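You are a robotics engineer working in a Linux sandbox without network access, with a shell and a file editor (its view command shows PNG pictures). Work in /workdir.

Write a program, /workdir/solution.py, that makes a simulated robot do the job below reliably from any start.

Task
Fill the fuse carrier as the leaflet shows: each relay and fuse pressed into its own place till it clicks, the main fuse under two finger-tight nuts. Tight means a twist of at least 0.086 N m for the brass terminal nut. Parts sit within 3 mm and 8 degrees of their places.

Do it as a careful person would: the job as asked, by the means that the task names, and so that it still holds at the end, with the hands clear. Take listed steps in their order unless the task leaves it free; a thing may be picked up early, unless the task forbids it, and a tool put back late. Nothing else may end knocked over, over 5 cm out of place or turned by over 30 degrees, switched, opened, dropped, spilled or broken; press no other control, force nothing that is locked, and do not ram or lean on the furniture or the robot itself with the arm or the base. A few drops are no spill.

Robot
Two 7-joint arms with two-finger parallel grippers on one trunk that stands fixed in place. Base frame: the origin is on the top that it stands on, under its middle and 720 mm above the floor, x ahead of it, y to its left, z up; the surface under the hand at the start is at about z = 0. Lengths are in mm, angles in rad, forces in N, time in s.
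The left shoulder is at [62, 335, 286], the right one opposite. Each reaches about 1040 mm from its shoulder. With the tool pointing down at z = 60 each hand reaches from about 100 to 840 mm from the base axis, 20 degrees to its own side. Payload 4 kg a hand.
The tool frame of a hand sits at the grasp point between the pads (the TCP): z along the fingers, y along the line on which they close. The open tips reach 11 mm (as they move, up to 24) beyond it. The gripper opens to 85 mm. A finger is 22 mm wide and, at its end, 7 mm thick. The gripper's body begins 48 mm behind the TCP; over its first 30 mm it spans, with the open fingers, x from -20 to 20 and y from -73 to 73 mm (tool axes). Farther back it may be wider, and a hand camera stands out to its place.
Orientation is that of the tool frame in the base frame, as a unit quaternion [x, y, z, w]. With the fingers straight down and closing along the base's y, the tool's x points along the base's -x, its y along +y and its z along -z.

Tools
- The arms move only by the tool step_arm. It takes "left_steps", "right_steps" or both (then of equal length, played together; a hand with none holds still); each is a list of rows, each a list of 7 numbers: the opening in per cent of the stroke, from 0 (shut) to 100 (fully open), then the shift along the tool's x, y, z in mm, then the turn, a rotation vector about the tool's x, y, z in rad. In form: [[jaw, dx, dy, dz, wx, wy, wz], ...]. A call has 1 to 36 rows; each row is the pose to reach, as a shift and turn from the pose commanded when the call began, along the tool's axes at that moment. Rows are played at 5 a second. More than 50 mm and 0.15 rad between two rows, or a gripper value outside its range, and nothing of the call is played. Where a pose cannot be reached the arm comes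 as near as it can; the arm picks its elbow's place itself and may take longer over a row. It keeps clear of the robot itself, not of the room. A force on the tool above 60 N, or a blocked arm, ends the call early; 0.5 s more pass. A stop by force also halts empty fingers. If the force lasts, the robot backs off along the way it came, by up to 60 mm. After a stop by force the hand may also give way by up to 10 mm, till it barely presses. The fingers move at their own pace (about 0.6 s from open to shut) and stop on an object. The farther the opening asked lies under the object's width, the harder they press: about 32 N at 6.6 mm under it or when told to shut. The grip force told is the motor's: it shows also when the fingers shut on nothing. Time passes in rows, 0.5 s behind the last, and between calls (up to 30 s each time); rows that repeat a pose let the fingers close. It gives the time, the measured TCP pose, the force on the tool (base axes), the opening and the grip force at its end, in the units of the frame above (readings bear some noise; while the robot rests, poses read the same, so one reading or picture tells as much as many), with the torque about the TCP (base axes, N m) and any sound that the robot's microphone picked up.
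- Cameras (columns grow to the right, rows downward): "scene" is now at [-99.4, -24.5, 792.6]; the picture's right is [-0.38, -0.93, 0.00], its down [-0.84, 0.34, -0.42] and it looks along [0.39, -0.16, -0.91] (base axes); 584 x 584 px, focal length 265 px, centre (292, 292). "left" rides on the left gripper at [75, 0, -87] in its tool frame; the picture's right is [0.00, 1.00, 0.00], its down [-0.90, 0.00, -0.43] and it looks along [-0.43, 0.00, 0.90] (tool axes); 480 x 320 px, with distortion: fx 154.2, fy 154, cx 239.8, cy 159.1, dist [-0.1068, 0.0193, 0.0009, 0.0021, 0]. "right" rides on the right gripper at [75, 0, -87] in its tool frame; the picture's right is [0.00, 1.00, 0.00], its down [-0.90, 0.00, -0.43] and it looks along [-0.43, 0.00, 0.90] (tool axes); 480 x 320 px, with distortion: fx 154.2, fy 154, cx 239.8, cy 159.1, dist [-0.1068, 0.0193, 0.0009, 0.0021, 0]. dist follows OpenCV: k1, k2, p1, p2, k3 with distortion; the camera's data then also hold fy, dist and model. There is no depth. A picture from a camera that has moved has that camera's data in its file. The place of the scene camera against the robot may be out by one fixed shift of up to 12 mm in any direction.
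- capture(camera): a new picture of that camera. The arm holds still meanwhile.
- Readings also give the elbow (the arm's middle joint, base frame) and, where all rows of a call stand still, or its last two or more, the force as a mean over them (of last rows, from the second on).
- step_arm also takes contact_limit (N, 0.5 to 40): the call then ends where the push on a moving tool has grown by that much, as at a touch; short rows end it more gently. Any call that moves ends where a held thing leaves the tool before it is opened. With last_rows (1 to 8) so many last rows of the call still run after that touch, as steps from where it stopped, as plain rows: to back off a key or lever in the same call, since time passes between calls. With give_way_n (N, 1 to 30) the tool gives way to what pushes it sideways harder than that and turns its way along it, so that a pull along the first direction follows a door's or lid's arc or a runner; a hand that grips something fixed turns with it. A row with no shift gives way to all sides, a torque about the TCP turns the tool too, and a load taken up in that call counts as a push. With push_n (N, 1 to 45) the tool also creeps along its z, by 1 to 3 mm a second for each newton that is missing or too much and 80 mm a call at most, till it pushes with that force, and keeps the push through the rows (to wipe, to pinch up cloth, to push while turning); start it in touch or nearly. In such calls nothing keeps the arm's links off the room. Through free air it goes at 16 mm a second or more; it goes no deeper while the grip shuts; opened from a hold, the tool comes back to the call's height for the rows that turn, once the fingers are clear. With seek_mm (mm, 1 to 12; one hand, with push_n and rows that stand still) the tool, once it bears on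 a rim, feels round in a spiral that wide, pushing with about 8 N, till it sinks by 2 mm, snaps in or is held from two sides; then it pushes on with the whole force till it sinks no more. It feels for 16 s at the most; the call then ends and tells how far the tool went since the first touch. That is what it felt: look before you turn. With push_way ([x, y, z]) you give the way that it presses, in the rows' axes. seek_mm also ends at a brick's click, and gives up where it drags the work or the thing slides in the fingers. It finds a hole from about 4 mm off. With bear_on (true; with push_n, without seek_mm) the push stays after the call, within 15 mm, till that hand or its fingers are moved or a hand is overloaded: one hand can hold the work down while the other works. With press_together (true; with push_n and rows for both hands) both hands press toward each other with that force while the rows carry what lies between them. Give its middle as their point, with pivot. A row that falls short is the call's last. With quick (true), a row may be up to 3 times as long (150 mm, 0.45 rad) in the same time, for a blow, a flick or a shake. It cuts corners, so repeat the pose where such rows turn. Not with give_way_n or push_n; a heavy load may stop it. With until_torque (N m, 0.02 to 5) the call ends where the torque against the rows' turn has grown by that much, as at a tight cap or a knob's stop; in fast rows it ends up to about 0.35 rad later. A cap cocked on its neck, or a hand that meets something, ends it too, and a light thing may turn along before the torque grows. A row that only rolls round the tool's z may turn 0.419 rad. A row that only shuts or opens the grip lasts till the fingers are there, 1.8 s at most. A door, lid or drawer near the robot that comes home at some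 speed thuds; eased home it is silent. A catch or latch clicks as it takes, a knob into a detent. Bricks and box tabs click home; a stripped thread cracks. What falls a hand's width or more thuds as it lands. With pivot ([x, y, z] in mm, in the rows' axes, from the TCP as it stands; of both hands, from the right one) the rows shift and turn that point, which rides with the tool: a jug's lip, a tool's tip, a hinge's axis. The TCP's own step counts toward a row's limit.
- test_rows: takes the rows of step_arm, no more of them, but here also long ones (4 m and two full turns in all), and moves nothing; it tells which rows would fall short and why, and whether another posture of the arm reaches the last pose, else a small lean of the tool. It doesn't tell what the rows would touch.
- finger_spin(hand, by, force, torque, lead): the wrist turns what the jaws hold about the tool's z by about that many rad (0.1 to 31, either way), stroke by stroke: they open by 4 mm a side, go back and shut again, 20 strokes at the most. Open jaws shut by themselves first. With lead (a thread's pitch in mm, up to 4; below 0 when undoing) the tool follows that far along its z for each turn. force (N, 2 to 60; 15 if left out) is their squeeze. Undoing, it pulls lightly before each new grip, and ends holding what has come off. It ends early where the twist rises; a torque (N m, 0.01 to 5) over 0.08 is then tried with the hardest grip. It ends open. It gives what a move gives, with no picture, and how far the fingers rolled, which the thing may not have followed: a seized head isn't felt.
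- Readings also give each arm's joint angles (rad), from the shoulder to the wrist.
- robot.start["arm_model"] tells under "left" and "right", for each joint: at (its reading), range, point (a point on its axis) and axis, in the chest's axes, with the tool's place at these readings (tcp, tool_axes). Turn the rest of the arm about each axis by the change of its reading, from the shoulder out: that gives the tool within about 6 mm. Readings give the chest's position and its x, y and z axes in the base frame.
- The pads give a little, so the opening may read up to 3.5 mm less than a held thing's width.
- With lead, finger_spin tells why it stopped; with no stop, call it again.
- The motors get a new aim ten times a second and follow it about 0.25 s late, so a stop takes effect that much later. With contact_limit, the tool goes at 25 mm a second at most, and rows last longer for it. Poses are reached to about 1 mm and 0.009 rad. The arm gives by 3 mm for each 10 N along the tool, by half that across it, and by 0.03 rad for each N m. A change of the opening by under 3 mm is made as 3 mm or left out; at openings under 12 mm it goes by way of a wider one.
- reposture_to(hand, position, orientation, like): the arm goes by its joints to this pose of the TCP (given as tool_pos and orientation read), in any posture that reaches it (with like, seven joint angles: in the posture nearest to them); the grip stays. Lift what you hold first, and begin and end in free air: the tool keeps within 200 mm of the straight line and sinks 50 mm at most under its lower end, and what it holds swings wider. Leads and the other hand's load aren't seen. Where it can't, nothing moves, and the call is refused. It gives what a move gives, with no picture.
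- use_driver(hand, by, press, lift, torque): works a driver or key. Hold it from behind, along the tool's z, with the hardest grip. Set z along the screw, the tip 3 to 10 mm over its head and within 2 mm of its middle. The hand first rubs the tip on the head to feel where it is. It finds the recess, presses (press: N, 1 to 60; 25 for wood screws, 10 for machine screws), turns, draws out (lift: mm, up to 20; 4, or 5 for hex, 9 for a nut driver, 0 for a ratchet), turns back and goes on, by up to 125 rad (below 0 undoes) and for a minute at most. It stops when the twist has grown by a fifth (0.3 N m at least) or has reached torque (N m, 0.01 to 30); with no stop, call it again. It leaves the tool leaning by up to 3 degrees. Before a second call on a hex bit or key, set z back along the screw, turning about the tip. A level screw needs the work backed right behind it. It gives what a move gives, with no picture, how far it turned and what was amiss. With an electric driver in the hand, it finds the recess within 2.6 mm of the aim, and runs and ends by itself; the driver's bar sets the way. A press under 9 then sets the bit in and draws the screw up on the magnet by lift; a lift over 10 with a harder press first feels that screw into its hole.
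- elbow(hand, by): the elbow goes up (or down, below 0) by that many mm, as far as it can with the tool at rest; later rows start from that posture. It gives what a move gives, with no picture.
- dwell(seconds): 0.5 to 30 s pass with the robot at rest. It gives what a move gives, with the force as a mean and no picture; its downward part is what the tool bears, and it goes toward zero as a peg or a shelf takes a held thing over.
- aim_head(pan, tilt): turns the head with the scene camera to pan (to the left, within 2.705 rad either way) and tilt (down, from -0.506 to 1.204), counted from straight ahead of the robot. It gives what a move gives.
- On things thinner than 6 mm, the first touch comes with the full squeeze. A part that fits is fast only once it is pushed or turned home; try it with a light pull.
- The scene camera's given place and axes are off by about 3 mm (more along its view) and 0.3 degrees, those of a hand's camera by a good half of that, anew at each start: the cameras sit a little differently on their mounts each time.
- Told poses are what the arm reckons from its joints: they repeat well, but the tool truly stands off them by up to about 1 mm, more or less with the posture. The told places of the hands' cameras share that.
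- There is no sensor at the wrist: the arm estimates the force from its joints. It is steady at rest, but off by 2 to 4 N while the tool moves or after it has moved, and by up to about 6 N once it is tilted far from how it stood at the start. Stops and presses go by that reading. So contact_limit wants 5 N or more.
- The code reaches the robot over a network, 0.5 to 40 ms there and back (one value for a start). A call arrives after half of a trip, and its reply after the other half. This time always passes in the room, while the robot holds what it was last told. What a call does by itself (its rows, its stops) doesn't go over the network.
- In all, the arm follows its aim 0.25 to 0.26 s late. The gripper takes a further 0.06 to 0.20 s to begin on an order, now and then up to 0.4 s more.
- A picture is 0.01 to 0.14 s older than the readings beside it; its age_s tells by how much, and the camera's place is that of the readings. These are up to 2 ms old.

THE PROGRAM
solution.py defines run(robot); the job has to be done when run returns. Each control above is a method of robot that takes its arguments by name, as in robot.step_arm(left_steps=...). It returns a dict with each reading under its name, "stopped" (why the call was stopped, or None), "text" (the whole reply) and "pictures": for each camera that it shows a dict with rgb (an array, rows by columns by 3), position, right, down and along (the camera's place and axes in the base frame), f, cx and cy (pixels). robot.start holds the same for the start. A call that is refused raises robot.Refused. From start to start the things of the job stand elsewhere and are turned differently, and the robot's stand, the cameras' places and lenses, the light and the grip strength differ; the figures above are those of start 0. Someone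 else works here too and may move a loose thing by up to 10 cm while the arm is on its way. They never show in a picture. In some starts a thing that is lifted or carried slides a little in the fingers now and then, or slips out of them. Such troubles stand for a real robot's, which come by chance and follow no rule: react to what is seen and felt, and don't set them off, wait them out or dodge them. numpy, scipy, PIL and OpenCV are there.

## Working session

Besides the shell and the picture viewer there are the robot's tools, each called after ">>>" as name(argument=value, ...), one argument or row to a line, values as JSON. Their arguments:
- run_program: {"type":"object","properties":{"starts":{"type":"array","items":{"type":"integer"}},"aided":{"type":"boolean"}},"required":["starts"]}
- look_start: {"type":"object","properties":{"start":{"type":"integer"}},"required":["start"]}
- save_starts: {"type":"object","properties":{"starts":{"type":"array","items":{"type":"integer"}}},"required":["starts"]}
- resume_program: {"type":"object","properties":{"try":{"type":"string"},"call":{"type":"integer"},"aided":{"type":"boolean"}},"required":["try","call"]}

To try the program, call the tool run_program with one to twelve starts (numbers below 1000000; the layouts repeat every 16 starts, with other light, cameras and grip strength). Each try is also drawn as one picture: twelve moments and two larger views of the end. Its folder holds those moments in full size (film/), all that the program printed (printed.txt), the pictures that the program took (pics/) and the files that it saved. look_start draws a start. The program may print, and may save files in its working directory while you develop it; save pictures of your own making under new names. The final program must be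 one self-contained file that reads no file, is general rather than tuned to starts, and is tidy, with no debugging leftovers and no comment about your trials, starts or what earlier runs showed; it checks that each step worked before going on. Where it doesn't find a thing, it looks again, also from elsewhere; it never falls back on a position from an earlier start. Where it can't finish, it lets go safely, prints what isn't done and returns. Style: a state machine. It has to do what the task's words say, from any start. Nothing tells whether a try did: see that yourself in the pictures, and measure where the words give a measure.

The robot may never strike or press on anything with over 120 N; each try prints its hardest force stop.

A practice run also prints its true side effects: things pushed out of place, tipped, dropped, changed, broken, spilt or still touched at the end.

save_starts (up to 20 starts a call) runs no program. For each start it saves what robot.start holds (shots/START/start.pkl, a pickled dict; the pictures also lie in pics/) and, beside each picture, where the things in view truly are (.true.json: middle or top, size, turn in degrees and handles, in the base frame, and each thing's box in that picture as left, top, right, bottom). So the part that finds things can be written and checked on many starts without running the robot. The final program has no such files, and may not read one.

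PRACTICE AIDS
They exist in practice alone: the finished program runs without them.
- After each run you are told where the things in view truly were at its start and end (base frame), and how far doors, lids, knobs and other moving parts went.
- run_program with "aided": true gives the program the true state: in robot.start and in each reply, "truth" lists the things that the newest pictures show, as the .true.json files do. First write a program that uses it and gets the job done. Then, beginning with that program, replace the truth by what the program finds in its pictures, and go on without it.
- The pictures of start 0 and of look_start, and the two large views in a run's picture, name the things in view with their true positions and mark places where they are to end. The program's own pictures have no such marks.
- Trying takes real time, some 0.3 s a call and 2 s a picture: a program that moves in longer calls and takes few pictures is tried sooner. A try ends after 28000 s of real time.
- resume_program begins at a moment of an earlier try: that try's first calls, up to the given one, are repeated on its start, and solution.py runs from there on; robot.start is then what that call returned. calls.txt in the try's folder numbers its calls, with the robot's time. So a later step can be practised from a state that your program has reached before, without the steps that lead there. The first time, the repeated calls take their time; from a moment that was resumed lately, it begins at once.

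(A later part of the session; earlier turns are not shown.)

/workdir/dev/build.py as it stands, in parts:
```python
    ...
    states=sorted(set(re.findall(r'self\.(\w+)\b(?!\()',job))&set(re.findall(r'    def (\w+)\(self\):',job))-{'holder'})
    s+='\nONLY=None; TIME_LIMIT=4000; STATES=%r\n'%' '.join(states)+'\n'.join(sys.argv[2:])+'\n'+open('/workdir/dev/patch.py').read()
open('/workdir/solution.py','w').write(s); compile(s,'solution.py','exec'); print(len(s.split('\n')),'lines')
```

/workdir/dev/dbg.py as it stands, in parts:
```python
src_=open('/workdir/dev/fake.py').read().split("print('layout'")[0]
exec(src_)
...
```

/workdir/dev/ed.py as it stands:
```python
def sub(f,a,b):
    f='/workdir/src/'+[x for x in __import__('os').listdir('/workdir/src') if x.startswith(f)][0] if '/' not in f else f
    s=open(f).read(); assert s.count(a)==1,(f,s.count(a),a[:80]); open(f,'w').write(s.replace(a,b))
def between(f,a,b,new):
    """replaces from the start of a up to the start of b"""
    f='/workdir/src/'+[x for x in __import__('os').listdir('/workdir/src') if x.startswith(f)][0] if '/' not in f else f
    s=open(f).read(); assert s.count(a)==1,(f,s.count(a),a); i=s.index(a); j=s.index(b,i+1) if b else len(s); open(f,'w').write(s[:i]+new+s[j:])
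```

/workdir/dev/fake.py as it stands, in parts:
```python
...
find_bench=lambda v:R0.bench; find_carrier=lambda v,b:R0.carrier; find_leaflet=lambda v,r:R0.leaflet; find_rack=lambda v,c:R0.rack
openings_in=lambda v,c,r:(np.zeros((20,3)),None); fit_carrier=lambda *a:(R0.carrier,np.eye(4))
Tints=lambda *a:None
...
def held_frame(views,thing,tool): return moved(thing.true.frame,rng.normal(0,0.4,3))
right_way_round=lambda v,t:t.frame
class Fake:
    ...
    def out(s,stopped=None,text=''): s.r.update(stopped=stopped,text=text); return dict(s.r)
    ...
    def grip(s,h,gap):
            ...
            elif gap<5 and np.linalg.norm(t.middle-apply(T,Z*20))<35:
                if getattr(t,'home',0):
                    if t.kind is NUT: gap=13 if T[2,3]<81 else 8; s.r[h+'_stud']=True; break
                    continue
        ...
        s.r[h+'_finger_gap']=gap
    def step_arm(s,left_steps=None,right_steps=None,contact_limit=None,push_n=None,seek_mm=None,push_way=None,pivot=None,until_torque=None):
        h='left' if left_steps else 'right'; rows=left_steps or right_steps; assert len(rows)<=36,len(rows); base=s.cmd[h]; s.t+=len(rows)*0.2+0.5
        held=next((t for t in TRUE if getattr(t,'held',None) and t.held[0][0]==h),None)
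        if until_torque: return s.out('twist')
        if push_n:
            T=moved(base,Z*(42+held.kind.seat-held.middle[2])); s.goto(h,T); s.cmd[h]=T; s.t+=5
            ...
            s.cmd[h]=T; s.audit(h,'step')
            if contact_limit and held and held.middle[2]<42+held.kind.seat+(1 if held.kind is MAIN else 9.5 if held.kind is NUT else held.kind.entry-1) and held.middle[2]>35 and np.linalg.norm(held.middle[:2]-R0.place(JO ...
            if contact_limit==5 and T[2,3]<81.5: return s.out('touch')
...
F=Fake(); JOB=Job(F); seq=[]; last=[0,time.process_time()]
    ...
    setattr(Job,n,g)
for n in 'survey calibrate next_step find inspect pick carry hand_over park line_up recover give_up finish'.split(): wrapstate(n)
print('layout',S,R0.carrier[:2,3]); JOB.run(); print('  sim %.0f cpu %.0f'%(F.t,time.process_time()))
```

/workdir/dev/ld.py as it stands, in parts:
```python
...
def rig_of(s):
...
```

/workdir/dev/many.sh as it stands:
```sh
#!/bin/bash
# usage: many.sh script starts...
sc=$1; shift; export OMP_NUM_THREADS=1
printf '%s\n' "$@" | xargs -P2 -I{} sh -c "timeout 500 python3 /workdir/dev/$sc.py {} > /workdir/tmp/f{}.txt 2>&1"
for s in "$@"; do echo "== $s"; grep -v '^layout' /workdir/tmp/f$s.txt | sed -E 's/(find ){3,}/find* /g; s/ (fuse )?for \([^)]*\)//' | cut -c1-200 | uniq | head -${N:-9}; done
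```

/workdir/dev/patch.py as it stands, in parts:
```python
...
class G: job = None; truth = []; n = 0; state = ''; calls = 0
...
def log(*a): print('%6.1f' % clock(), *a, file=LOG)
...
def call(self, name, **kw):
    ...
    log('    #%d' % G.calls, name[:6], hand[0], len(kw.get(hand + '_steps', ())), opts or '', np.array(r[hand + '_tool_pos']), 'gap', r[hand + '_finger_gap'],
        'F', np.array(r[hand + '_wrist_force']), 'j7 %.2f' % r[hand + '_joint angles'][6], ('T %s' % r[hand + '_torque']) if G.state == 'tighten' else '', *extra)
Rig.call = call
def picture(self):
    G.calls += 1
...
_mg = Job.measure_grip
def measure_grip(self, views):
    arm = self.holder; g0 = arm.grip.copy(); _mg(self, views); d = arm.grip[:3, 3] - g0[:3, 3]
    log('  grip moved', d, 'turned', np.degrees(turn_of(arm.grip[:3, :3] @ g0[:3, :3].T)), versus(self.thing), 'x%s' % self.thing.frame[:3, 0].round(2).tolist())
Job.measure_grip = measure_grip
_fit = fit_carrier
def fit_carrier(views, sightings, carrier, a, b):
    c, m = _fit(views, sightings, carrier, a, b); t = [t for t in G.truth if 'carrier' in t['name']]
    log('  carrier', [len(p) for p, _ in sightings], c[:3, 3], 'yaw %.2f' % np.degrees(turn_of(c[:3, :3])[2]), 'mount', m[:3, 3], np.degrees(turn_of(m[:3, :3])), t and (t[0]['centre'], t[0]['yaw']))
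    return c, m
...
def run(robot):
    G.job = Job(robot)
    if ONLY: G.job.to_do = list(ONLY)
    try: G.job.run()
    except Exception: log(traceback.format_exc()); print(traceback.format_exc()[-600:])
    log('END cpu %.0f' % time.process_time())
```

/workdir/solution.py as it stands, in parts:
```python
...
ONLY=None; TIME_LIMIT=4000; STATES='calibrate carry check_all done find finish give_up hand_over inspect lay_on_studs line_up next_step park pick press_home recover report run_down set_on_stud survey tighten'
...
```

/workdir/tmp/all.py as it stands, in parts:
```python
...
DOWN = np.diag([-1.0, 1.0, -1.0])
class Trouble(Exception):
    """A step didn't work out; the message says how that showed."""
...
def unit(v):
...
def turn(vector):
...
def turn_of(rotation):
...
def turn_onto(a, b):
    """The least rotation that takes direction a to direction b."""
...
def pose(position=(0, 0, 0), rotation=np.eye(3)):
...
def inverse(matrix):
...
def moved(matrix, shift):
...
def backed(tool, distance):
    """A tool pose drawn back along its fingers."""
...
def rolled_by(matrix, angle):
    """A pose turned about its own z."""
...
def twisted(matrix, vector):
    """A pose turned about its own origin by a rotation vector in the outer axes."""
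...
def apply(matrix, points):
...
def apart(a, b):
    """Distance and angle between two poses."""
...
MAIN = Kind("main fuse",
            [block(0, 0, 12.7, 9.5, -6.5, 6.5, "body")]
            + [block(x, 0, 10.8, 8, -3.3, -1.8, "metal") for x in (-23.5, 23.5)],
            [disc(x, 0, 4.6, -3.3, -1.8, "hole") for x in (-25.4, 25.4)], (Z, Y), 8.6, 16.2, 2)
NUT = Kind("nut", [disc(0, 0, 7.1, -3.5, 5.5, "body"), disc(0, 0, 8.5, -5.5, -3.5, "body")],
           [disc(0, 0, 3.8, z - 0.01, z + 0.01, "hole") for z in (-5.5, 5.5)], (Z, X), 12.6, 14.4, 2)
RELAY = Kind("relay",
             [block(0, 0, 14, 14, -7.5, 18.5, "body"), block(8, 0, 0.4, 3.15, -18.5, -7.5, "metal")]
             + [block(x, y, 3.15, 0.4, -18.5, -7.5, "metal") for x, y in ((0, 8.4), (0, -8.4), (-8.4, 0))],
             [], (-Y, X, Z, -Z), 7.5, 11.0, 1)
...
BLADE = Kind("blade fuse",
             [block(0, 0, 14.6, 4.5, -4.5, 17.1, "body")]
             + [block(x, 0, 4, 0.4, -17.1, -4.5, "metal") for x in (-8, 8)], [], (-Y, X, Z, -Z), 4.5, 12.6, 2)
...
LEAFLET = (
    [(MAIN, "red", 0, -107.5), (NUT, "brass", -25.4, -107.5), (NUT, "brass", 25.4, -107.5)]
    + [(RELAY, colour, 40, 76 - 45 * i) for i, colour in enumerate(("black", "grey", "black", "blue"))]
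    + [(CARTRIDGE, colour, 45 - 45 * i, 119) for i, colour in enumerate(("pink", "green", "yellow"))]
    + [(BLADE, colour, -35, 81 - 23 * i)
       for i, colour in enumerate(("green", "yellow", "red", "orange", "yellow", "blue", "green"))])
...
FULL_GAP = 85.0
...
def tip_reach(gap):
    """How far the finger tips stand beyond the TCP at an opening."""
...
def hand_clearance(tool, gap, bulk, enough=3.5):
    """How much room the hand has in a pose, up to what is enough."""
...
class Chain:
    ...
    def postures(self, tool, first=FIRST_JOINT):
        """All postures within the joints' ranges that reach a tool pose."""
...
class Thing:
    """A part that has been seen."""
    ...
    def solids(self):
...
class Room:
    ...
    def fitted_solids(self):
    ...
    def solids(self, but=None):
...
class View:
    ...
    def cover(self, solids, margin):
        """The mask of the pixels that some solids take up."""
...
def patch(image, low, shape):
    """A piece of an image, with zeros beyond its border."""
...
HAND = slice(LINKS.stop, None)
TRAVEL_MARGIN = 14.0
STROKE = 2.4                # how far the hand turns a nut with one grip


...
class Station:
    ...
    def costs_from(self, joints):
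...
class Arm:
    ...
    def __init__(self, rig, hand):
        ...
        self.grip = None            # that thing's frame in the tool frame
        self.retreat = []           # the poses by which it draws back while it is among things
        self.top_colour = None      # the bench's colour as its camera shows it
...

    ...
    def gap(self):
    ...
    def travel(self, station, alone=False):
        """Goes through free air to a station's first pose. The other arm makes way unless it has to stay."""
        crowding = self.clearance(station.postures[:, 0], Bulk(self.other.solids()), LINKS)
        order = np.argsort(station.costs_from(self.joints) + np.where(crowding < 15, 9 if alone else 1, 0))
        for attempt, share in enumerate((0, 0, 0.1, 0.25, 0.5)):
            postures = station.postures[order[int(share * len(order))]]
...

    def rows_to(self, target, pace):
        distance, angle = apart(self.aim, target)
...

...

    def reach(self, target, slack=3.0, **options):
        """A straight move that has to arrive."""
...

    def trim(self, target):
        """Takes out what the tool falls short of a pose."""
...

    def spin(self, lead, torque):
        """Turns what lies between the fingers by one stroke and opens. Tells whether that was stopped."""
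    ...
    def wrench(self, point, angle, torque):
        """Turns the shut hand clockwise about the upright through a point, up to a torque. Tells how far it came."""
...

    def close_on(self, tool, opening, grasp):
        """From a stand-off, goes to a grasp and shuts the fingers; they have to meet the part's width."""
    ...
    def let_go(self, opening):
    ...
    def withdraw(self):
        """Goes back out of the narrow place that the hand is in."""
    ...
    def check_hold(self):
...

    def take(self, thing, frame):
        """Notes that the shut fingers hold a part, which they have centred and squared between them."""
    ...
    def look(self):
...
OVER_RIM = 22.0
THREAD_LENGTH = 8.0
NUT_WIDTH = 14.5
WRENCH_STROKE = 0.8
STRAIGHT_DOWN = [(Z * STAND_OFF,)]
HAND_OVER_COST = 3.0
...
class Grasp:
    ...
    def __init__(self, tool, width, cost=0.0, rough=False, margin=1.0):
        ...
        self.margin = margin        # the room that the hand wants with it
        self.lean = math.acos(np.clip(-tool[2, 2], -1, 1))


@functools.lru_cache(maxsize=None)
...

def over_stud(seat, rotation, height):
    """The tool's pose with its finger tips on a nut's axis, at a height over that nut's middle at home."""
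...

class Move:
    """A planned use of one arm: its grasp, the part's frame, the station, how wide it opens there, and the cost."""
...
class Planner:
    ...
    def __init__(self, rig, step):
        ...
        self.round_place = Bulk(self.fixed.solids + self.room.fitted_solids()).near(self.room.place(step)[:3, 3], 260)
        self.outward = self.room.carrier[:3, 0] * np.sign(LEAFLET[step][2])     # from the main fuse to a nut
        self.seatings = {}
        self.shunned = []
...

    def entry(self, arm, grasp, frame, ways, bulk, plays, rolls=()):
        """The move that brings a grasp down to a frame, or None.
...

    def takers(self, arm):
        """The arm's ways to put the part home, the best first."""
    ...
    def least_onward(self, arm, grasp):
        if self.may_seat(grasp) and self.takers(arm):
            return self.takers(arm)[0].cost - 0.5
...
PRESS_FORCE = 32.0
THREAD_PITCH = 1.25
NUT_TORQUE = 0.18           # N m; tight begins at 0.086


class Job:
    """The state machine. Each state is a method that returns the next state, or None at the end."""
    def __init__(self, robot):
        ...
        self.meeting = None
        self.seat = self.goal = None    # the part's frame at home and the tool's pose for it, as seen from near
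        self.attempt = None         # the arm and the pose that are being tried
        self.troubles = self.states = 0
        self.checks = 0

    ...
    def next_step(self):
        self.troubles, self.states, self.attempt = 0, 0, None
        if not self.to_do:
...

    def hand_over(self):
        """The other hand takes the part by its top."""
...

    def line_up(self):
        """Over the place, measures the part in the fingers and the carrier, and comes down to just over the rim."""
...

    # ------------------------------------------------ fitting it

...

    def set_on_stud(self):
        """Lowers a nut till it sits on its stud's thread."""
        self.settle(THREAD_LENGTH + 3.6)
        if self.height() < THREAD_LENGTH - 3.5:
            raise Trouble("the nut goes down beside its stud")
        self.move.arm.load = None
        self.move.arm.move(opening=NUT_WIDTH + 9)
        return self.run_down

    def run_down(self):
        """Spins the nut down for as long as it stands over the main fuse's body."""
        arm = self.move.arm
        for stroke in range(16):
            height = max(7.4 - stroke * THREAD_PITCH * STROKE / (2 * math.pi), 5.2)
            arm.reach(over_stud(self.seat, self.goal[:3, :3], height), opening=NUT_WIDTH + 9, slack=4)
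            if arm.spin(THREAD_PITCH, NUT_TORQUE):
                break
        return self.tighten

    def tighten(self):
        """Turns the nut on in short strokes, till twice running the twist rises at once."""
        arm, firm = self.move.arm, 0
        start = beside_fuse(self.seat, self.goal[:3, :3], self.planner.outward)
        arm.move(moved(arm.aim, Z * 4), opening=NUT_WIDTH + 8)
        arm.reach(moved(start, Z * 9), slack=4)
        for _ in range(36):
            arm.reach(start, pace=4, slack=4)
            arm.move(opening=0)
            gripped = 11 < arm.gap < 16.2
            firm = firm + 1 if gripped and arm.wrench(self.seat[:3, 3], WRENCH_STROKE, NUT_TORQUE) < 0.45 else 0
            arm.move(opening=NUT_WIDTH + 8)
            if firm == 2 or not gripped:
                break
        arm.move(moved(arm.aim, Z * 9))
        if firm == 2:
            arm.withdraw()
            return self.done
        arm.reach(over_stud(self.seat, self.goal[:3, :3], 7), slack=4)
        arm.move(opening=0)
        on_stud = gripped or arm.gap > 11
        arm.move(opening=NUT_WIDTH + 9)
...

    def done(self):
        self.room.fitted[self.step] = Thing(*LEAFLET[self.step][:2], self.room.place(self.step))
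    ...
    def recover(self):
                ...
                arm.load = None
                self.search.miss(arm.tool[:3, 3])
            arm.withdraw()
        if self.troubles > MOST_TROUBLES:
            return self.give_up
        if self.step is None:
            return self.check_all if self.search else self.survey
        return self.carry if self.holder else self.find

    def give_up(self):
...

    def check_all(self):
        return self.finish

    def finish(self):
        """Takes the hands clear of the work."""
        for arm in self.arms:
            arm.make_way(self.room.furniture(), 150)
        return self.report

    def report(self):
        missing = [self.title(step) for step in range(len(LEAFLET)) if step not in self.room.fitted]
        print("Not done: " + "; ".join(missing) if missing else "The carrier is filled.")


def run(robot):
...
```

```bash
cd /workdir; python3 - <<'E'
exec(open('dev/ed.py').read())
sub('15','(Z, X), 12.6, 14.4, 2)','(Z, X), 12.6, 5.5, 4)')
sub('45','STROKE = 2.4                # how far the hand turns a nut with one grip\n','')
between('45','    def rows_to','    def reach','''    def play(self, steps, **options):
        """Goes through pairs of an opening and a pose. Tells whether the call was stopped."""
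        back, (self.opening, target) = inverse(self.aim), steps[-1]
        rows = [[100 * opening / FULL_GAP, *(back @ tool)[:3, 3].tolist(), *turn_of((back @ tool)[:3, :3]).tolist()]
                for opening, tool in steps]
        self.rig.call("step_arm", **{f"{self.hand}_steps": rows}, **options)
        strayed = self.rig.stopped or "push_n" in options or apart(self.tool, target)[0] > 12
        self.aim = self.tool if strayed else target
        self.check_hold()
        return bool(self.rig.stopped)

    def move(self, target=None, opening=None, pace=40.0, hold=1, **options):
        """Moves the tool on a straight line and holds it there for some rows. Tells whether that was stopped."""
        opening = self.opening if opening is None else float(min(opening, FULL_GAP))
        target = self.aim if target is None else target
        distance, angle = apart(self.aim, target)
        count = min(math.ceil(max(distance / pace, angle / 0.13)), 32) or 1
        shares = np.minimum(np.arange(1, count + hold + 1) / count, 1)
        return self.play([(opening, between(self.aim, target, share)) for share in shares], **options)

''')
between('45','    def spin(self','    def close_on','''    def wrench(self, swing):
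        """Opens, swings back through five poses, shuts, and goes through them. Gives the gaps midway and at the end."""
        gaps, wide = [], NUT_WIDTH + 8
        back = [(wide, tool) for tool in [self.aim] + swing[-2::-1] + swing[:1]]
        for steps in (back + [(0, tool) for tool in swing[:3]], [(0, tool) for tool in swing[3:]]):
            if self.play(steps, quick=True):
                raise Trouble(f"the stroke was stopped: {self.rig.stopped}")
            gaps.append(self.gap)
        return gaps

''')
sub('45','TRAVEL_MARGIN = 14.0\n','TRAVEL_MARGIN = 14.0\nNUT_WIDTH = 14.5\n')
sub('45','''        order = np.argsort(station.costs_from(self.joints) + np.where(crowding < 15, 9 if alone else 1, 0))
''','''        afar = np.abs(station.postures[:, 0] - self.joints).max(axis=1) > 0.3
        order = np.argsort(station.costs_from(self.joints) + afar + np.where(crowding < 15, 9 if alone else 1, 0))
''')
between('45','    def take(self','    def picture','''    def take(self, thing, frame, sure=True):
        """Notes that the shut fingers hold a part, which they have centred and squared between them."""
        grip = inverse(self.tool) @ frame
        across = grip[:3, np.abs(grip[1, :3]).argmax()]
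        grip = twisted(grip, turn_of(turn_onto(across, np.sign(across[1]) * Y)))
        grip[1, 3] -= apply(grip, (thing.kind.low + thing.kind.high) / 2)[1]
        self.load, self.grip, self.sure_grip = thing, grip, grip if sure else self.sure_grip
        self.check_hold()

''')
sub('45','''        self.retreat = []           # the poses''','''        self.sure_grip = None       # the same as last known from more than its own camera
        self.retreat = []           # the poses''')
sub('50','''THREAD_LENGTH = 8.0
NUT_WIDTH = 14.5
WRENCH_STROKE = 0.8
''','''THREAD_LENGTH = 8.9         # from where a nut sits when it is set on, to home
STROKE = 1.0
''')
between('50','def over_stud','class Move:','''def swing_of(tool, stud, height):
    """The five poses of a stroke about a stud, from the pose in the middle of a stroke on a nut that is home."""
    return [moved(twisted(pose(stud), Z * angle) @ moved(tool, -stud), Z * height)
            for angle in np.linspace(STROKE / 2, -STROKE / 2, 5)]


''')
sub('50','''        self.outward = self.room.carrier[:3, 0] * np.sign(LEAFLET[step][2])     # from the main fuse to a nut
''','')
between('50','    def entry(self','    def takers','''    def entry(self, arm, grasp, frame, ways, bulk, plays):
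        """The move that brings a grasp down to a frame, or None.

        It takes the first of some ways in that the arm can go, each a list of offsets, and the widest play that fits.
        """
        tool = frame @ grasp.tool
        for play in plays:
            room = hand_clearance(tool, grasp.width + play, bulk)
            if room > grasp.margin:
                break
        else:
            return None
        for way in ways:
            poses = [moved(tool, offset) for offset in way] + [tool]
            station = arm.station(poses, self.fixed)
            if station and all(hand_clearance(passed, grasp.width + play, bulk) > grasp.margin
                               for passed in (poses[0], moved(tool, Z * 12), moved(tool, Z * 30))):
                break
        else:
            return None
        cost = 0.1 * (plays[0] - play) + 0.3 * max(1.7 - room, 0) + self.dislike(arm, tool)
        return Move(grasp, frame, station, grasp.width + play, cost)

    def ways_in(self, arm):
        """The ways down to the place: from straight above, or from a little aside."""
        inward = unit((arm.chain.shoulder - self.room.place(self.step)[:3, 3]) * (1, 1, 0))
        return [(Z * HOVER + shift, Z * OVER_RIM) for shift in (0, 35 * inward, 25 * X)]

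    def seating(self, arm, grasp):
        """The best move that puts the part home with a grasp, or None. A nut only goes onto its stud."""
        if not grasp.may_seat:
            return None
        if (arm, grasp) not in self.seatings:
            place, moves = moved(self.room.place(self.step), Z * THREAD_LENGTH * (self.kind is NUT)), []
            for k in range(self.kind.symmetry):
                frame = rolled_by(place, 2 * math.pi * k / self.kind.symmetry)
                move = self.entry(arm, grasp, frame, self.ways_in(arm), self.round_place, (9, 6, 3.5))
                if move:
                    move.cost += 0.8 * k * (self.kind is not NUT) + 4 * grasp.lean + min(move.station.costs.min(), 4)
                    moves.append(move)
            self.seatings[arm, grasp] = min(moves, key=lambda move: move.cost, default=None)
        return self.seatings[arm, grasp]

    def wrenching(self):
        """The best move that turns a nut, or None. The pads grip it with their edges, clear of the main fuse's body."""
        place, moves = self.room.place(self.step), []
        outward = X * np.sign(LEAFLET[self.step][2])
        for arm, yaw, lean in itertools.product(self.rig.arms, (0, math.pi), (0, 0.1, -0.1, 0.2, -0.2)):
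            rotation = turn(Y * lean) @ turn(Z * yaw) @ DOWN
            grasp = Grasp(backed(pose(turn(Y * lean) @ outward * 6.5 - 0.5 * Z, rotation), tip_reach(NUT_WIDTH)), NUT_WIDTH)
            swing = swing_of(place @ grasp.tool, place[:3, 3], 0)
            for way in self.ways_in(arm):
                poses = [moved(swing[2], offset) for offset in way] + [swing[0], swing[2], swing[4]]
                station = arm.station(poses, self.fixed)
                if station and min(hand_clearance(tool, NUT_WIDTH + 8, self.round_place) for tool in poses) > 0:
                    cost = station.cost() + 8 * abs(lean) + self.dislike(arm, swing[2])
                    moves.append(Move(grasp, place, station, NUT_WIDTH + 8, cost))
                    break
        return min(moves, key=lambda move: move.cost, default=None)

''')
sub('50','''        self.lean = math.acos(np.clip(-tool[2, 2], -1, 1))
''','''        self.lean = math.acos(np.clip(-tool[2, 2], -1, 1))
        self.may_seat = self.lean < 0.5 and not rough
''')
sub('50','if self.may_seat(grasp) and self.takers(arm):','if grasp.may_seat and self.takers(arm):')
between('60','THREAD_PITCH =','class Job','''THREAD_PITCH = 1.25
MOST_STROKES = 75


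''')
sub('60','''        self.seat = self.goal = None    # the part's frame at home and the tool's pose for it, as seen from near
''','''        self.goal = None            # the tool's pose at that move's end, as seen from near
        self.thread_left = None     # how far a nut that is on its stud still has to go down
''')
sub('60','self.troubles, self.states, self.attempt = 0, 0, None','self.troubles, self.states, self.attempt, self.thread_left = 0, 0, None, None')
between('60','    def measure_grip','    def hand_over','''    def measure_grip(self, views):
        """Brings the held part's place in the fingers up to date."""
        arm, thing, sure = self.holder, self.thing, len(views) > 1
        thing.frame = arm.tool @ arm.sure_grip
        thing.frame = held_frame(views, thing, arm.tool)
        arm.take(thing, right_way_round(views, thing) if sure else thing.frame, sure)

''')
between('60','    def line_up','    # ------------------------------------------------ fitting it','''    def shift_seen(self, view, point):
        """How far the carrier shows aside from where it is thought to be at a point; that varies with the posture."""
        carrier = self.room.carrier
        view.free &= 1 - view.cover(self.room.fitted_solids() + self.thing.solids(), 1)
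        seen = fit_carrier([view], [openings_in(view, carrier, 0)], carrier, (1.2, 1.2, 0.3, 0, 0, 0.006), np.zeros(6))[0]
        return (apply(seen @ inverse(carrier), point) - point) * (1, 1, 0)

    def line_up(self):
        """Over the place, measures the part in the fingers and the carrier, and comes down to just over the rim."""
        arm, move = self.holder, self.move
        self.go(move)
        arm.move(hold=2)
        view = arm.look()
        self.measure_grip([view])
        self.goal = moved(move.frame, self.shift_seen(view, move.frame[:3, 3])) @ inverse(arm.grip)
        distance, angle = apart(self.goal, move.tool)
        if distance > 5 or angle > 0.1:
            return self.carry
        arm.retreat = [moved(self.goal, Z * OVER_RIM), arm.aim]
        arm.trim(moved(self.goal, Z * (self.thing.kind.entry + 5)))
        return {MAIN: self.lay_on_studs, NUT: self.set_on_stud}.get(self.thing.kind, self.press_home)

''')
between('60','    def set_on_stud','    def done','''    def set_on_stud(self):
        """Lowers a nut till it sits on its stud's thread."""
        self.settle(2.7)
        if self.height() < -4:
            raise Trouble("the nut goes down beside its stud")
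        self.thread_left = THREAD_LENGTH
        self.move.arm.let_go(self.move.opening)
        return self.tighten

    def tighten(self):
        """Turns the nut down, a sixth of a turn with each stroke, till it is tight.

        A nut that still turns lies flat between the pads. A tight one stays, and its corners wedge them apart:
        that takes some 0.25 N m, well over what is asked, and shows in the gap.
        """
        move = self.planner.wrenching()
        if not move:
            raise Trouble("there is no room to turn the nut")
        arm, firm = move.arm, 0
        self.go(move)
        arm.move(opening=move.opening, hold=2)
        shift = self.shift_seen(arm.look(), move.frame[:3, 3])
        tool, stud = moved(move.tool, shift), move.frame[:3, 3] + shift
        arm.retreat = [moved(tool, Z * OVER_RIM), arm.aim]
        arm.trim(arm.retreat[0])
        tool, stud = moved(tool, arm.aim[:3, 3] - arm.retreat[0][:3, 3]), stud + arm.aim[:3, 3] - arm.retreat[0][:3, 3]
        arm.reach(swing_of(tool, stud, self.thread_left)[-1], pace=5, contact_limit=10)
        for _ in range(MOST_STROKES):
            gaps = arm.wrench(swing_of(tool, stud, self.thread_left))
            firm = firm + 1 if min(gaps) > 11 and 13.9 < max(gaps) < 16 else 0
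            if firm >= 3 and self.thread_left < 2.5:
                arm.let_go(move.opening)
                return self.done
            if max(gaps) < 11 and self.thread_left == 0:
                self.thread_left = None
                self.search.miss(stud)
                raise Trouble("the nut isn't on its stud")
            sunk = -1.5 if max(gaps) > 16 else 1.5 if min(gaps) < 11 else THREAD_PITCH / 6
            self.thread_left = float(np.clip(self.thread_left - sunk, 0, 15))
        self.troubles += 4
        raise Trouble("the nut doesn't get tight")

''')
sub('60','''                self.search.miss(arm.tool[:3, 3])
            arm.withdraw()
''','''                self.search.miss(arm.tool[:3, 3])
            if arm.retreat and not arm.load and arm.opening < 5:
                arm.move(opening=arm.gap + 8)
            arm.withdraw()
''')
sub('60','''        return self.carry if self.holder else self.find
''','''        return self.carry if self.holder else self.find if self.thread_left is None else self.tighten
''')
f='/workdir/dev/fake.py'
sub(f,"pivot=None,until_torque=None):","quick=None):")
sub(f,"        if until_torque: return s.out('twist')\n","")
sub(f,"gap=13 if T[2,3]<81 else 8;","gap=14.5 if T[2,3]<79.5 else 13; t.frame[2,3]=max(55,T[2,3]-25); s.r[h+'_finger_gap']=gap;")
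sub(f,"(1 if held.kind is MAIN else 9.5 if held.kind is NUT else held.kind.entry-1)","(1 if held.kind is MAIN else 9.8 if held.kind is NUT else held.kind.entry-1)")
sub(f,"if getattr(t,'home',0):\n","if getattr(t,'home',0):\n")
f='/workdir/dev/patch.py'
sub(f,"('T %s' % r[hand + '_torque']) if G.state == 'tighten' else '', ","")
E
sed -i "s/line_up recover give_up/line_up tighten recover give_up/" dev/fake.py; cat > dev/t13.py <<'E'
exec(open('/workdir/dev/ld.py').read())
for S in range(16):
    rig,st=rig_of(S); R=rig.room; R.carrier=pose((*R.carrier[:2,3],42)); R.rack=moved(R.carrier,(-18,-273,-24)); R.fitted[0]=Thing(MAIN,'red',R.place(0)); out=[]
    for step in (1,2):
        p=Planner(rig,step); m=p.wrenching(); R.fitted[step]=Thing(NUT,'brass',R.place(step))
        out.append('%s lean %.1f c%.1f'%(m.arm.hand[0],m.grasp.lean,m.station.costs.min()) if m else 'NONE'); del R.fitted[step]; out.append([len(p.takers(a)) for a in rig.arms]); R.fitted[step]=Thing(NUT,'brass',R.place(step))
    print(S,R.carrier[:2,3],*out)
E
python3 dev/t13.py
```

```text
0 [ 270. -169.] l lean 0.0 c1.1 [80, 80] l lean 0.0 c1.1 [80, 80]
1 [219.  77.] r lean 0.0 c0.8 [80, 80] r lean 0.0 c0.6 [80, 80]
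2 [270. -73.] l lean 0.0 c0.7 [80, 80] l lean 0.0 c0.7 [80, 80]
3 [264. 125.] r lean 0.0 c0.6 [80, 80] r lean 0.0 c0.6 [80, 80]
4 [ 276. -259.] r lean 0.2 c1.7 [80, 80] r lean 0.1 c1.2 [80, 80]
5 [ 276. -256.] r lean 0.2 c1.7 [80, 80] r lean 0.1 c1.2 [80, 80]
6 [261. -72.] l lean 0.0 c0.7 [80, 80] l lean 0.0 c0.7 [80, 80]
7 [ 222. -215.] l lean 0.0 c1.9 [80, 8] l lean 0.0 c1.4 [80, 80]
8 [279.  31.] r lean 0.0 c0.9 [80, 80] r lean 0.0 c0.6 [80, 80]
9 [270. -14.] l lean 0.0 c0.6 [80, 80] l lean 0.0 c0.6 [80, 80]
10 [276. 122.] r lean 0.0 c0.6 [80, 80] r lean 0.0 c0.6 [80, 80]
11 [174. -21.] l lean 0.0 c0.6 [80, 80] l lean 0.0 c0.6 [80, 80]
12 [ 228. -213.] l lean 0.0 c1.6 [80, 24] l lean 0.0 c1.4 [80, 80]
13 [273.  31.] r lean 0.0 c1.0 [80, 80] r lean 0.0 c0.6 [80, 80]
14 [273. -76.] l lean 0.0 c0.7 [80, 80] l lean 0.0 c0.7 [80, 80]
15 [270. -62.] l lean 0.0 c0.6 [80, 80] l lean 0.0 c0.7 [80, 80]
```

```bash
cd /workdir; sed -n '/^def openings_in/,/^def find_rack/p' src/35_furniture.py | head -70; free -m
```

```text
def openings_in(view, carrier, reach):
    """The carrier's openings that a near picture shows, as points on the carrier and their pixels.

    The whole pattern is matched first, up to reach from where it is expected, then each opening on its own.
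    """
    grey = view.rgb.mean(axis=2)
    x, y = np.arange(-62, 62.1), np.arange(-80, 135.1)
    pattern = sum(np.outer(soft_box(x - ox, hx, 1), soft_box(y - oy, hy, 1)) for ox, oy, hx, hy in OPENINGS[3:])
    pattern = (pattern - cv2.GaussianBlur(pattern, (0, 0), 4)).astype(np.float32)

    def score_map(grid):
        flat = view.sample(grey, grid) + 4
        darkness = 1 - flat / (cv2.medianBlur(flat.clip(0, 255).astype(np.uint8), 15) + 1.0)
        return cv2.matchTemplate((ramp(darkness, 0.1, 0.6) * view.shows(grid)).astype(np.float32), pattern, cv2.TM_CCORR)

    if reach:
        frames = [twisted(carrier, Z * yaw) for yaw in np.radians(np.arange(-4.5, 4.6, 1.5))]
        carrier = best_match(frames, np.arange(x[0] - reach, x[-1] + reach), np.arange(y[0] - reach, y[-1] + reach),
                             x, y, score_map)[1]
    points, pixels, step, play = [], [], 0.25, 14
    for ox, oy, hx, hy in OPENINGS:
        x, y = (np.arange(-half - 2.25, half + 2.26, step) for half in (hx, hy))
        x, y = x - x.mean(), y - y.mean()
        centre = carrier @ pose((ox, oy, 0))
        if view.scale(centre[:3, 3]) > 1.9 or not view.shows(level_grid(centre, x[[0, -1]], y[[0, -1]])).all():
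            continue
        template = (1 - np.outer(soft_box(x, hx, 1), soft_box(y, hy, 1))).astype(np.float32)
        xs, ys = (v[0] + step * np.arange(-play, len(v) + play) for v in (x, y))
        match = cv2.matchTemplate(view.sample(grey, level_grid(centre, xs, ys), cv2.INTER_CUBIC), template,
                                  cv2.TM_CCOEFF_NORMED)
        peak = np.array(np.unravel_index(match.argmax(), match.shape))
        if match.max() > 0.82 and peak.min() > 0 and peak.max() < 2 * play:
            shift = step * (np.array(ndimage.center_of_mass(np.maximum(match - match.max() + 0.02, 0))) - play)
            points.append((ox, oy, 0))
            pixels.append(view.project(apply(centre, [*shift, 0])))
    return np.array(points).reshape(-1, 3), np.array(pixels).reshape(-1, 2)


def nudged(frame, twist):
    return frame @ pose(twist[:3], turn(twist[3:]))


def fit_carrier(views, sightings, carrier, carrier_play, mount_play):
    """Fits the carrier's frame and a correction of the camera's place to the openings seen.

    The plays say how far each of the six shifts and turns may be off.
    """
    plays = np.concatenate([carrier_play, mount_play])

    def misfit(values):
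        twist = values * plays
        frame, error = nudged(carrier, twist[:6]), nudged(np.eye(4), twist[6:])
        errors = [(view.project(apply(frame, points), view.camera @ error) - pixels).ravel() / 0.25
                  for view, (points, pixels) in zip(views, sightings)]
        return np.concatenate(errors + [values])

    twist = least_squares(misfit, np.zeros(12), loss="soft_l1").x * plays
    return nudged(carrier, twist[:6]), nudged(np.eye(4), twist[6:])


               total        used        free      shared  buff/cache   available
Mem:            3984         312        3681          13         211        3672
Swap:              0           0           0
```

```bash
cd /workdir; python3 - <<'E'
exec(open('dev/ed.py').read())
sub('60','''        arm.trim(arm.retreat[0])
        tool, stud = moved(tool, arm.aim[:3, 3] - arm.retreat[0][:3, 3]), stud + arm.aim[:3, 3] - arm.retreat[0][:3, 3]
''','''        arm.reach(arm.retreat[0])
''')
sub('60','''    def check_all(self):
        return self.finish
''','''    def check_all(self):
        """Looks the carrier over. Steps that were left undone, or whose sockets show empty, get another round."""
        station = self.planner.lookout(apply(self.room.carrier, Y * 25), 200)
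        if station:
            station.arm.travel(station)
            station.arm.move(opening=FULL_GAP, hold=2)
            empty = openings_in(station.arm.look(), self.room.carrier, 0)[0][:, :2]
            for step, (kind, _, *place) in enumerate(LEAFLET):
                if kind in (RELAY, BLADE) and np.count_nonzero(np.abs(empty - place).max(axis=1) < 9) > 1:
                    self.room.fitted.pop(step, None)
        self.rounds += 1
        self.to_do = [step for step in range(len(LEAFLET)) if step not in self.room.fitted and self.rounds < 2]
        return self.next_step if self.to_do else self.finish
''')
sub('60','self.checks = 0','self.rounds = 0')
f='/workdir/dev/patch.py'
sub(f,"    if ONLY: G.job.to_do = list(ONLY)\n","    if ONLY: G.job.to_do = list(ONLY); G.job.rounds = 5\n")
sub(f,"log('END cpu %.0f' % time.process_time())","log('END cpu %.0f' % time.process_time(), 'rss', __import__('resource').getrusage(0).ru_maxrss // 1000)")
f='/workdir/dev/fake.py'
sub(f,"(np.zeros((20,3)),None)","(np.zeros((20,3))+500,None)")
sub(f,"cpu %.0f'%(F.t,time.process_time()))","cpu %.0f'%(F.t,time.process_time()),__import__('resource').getrusage(0).ru_maxrss//1000)")
E
time N=12 dev/many.sh fake 5 7
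```

```text
== 5
  4 grey relay find inspect pick carry(l) park inspect pick carry(r) hand_over carry(l) line_up sim 114 cpu 9.9
  11 yellow blade find inspect pick carry(r) park inspect pick carry(r) hand_over carry(r) hand_over carry(l) line_up sim 127 cpu 11.0
  !! right repo hand-room -0.9 step 14 at [ 124.4 -429.8   97.4]
  14 yellow blade find inspect pick carry(r) park inspect pick carry(r) hand_over carry(r) hand_over carry(l) line_up sim 118 cpu 5.2
The carrier is filled.
  sim 1756 cpu 83 308
== 7
  !! left repo hand-room -1.0 step 1 at [ 190.1 -322.5  163.6]
  !! left step hand-room -0.2 step 1 at [ 190.9 -319.4   87.5]
  1 brass nut find inspect pick carry(r) park inspect pick carry(l) line_up tighten sim 222 cpu 6.6
  !! left repo hand-room -1.0 step 2 at [ 190.1 -322.5  163.6]
green blade: there is no room to take it
  10 green blade find inspect pick recover find inspect pick carry(r) hand_over carry(l) line_up sim 81 cpu 6.7
  13 orange blade find inspect pick carry(r) hand_over carry(r) park inspect pick carry(r) hand_over carry(l) line_up sim 126 cpu 6.5
  15 blue blade find inspect pick carry(r) park inspect pick carry(r) hand_over carry(l) line_up sim 115 cpu 4.4
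green blade: there is no room to take it
  16 green blade find inspect pick recover find inspect pick recover find inspect pick recover find inspect pick recover find inspect pick recover find inspect pick recover find inspect pick recover f
green blade: there is no room to take it
  !! left repo hand-room -1.5 step 16 at [  90.1 -208.8  129.3]
real	2m33.008s
user	3m48.605s
sys	0m5.931s
```

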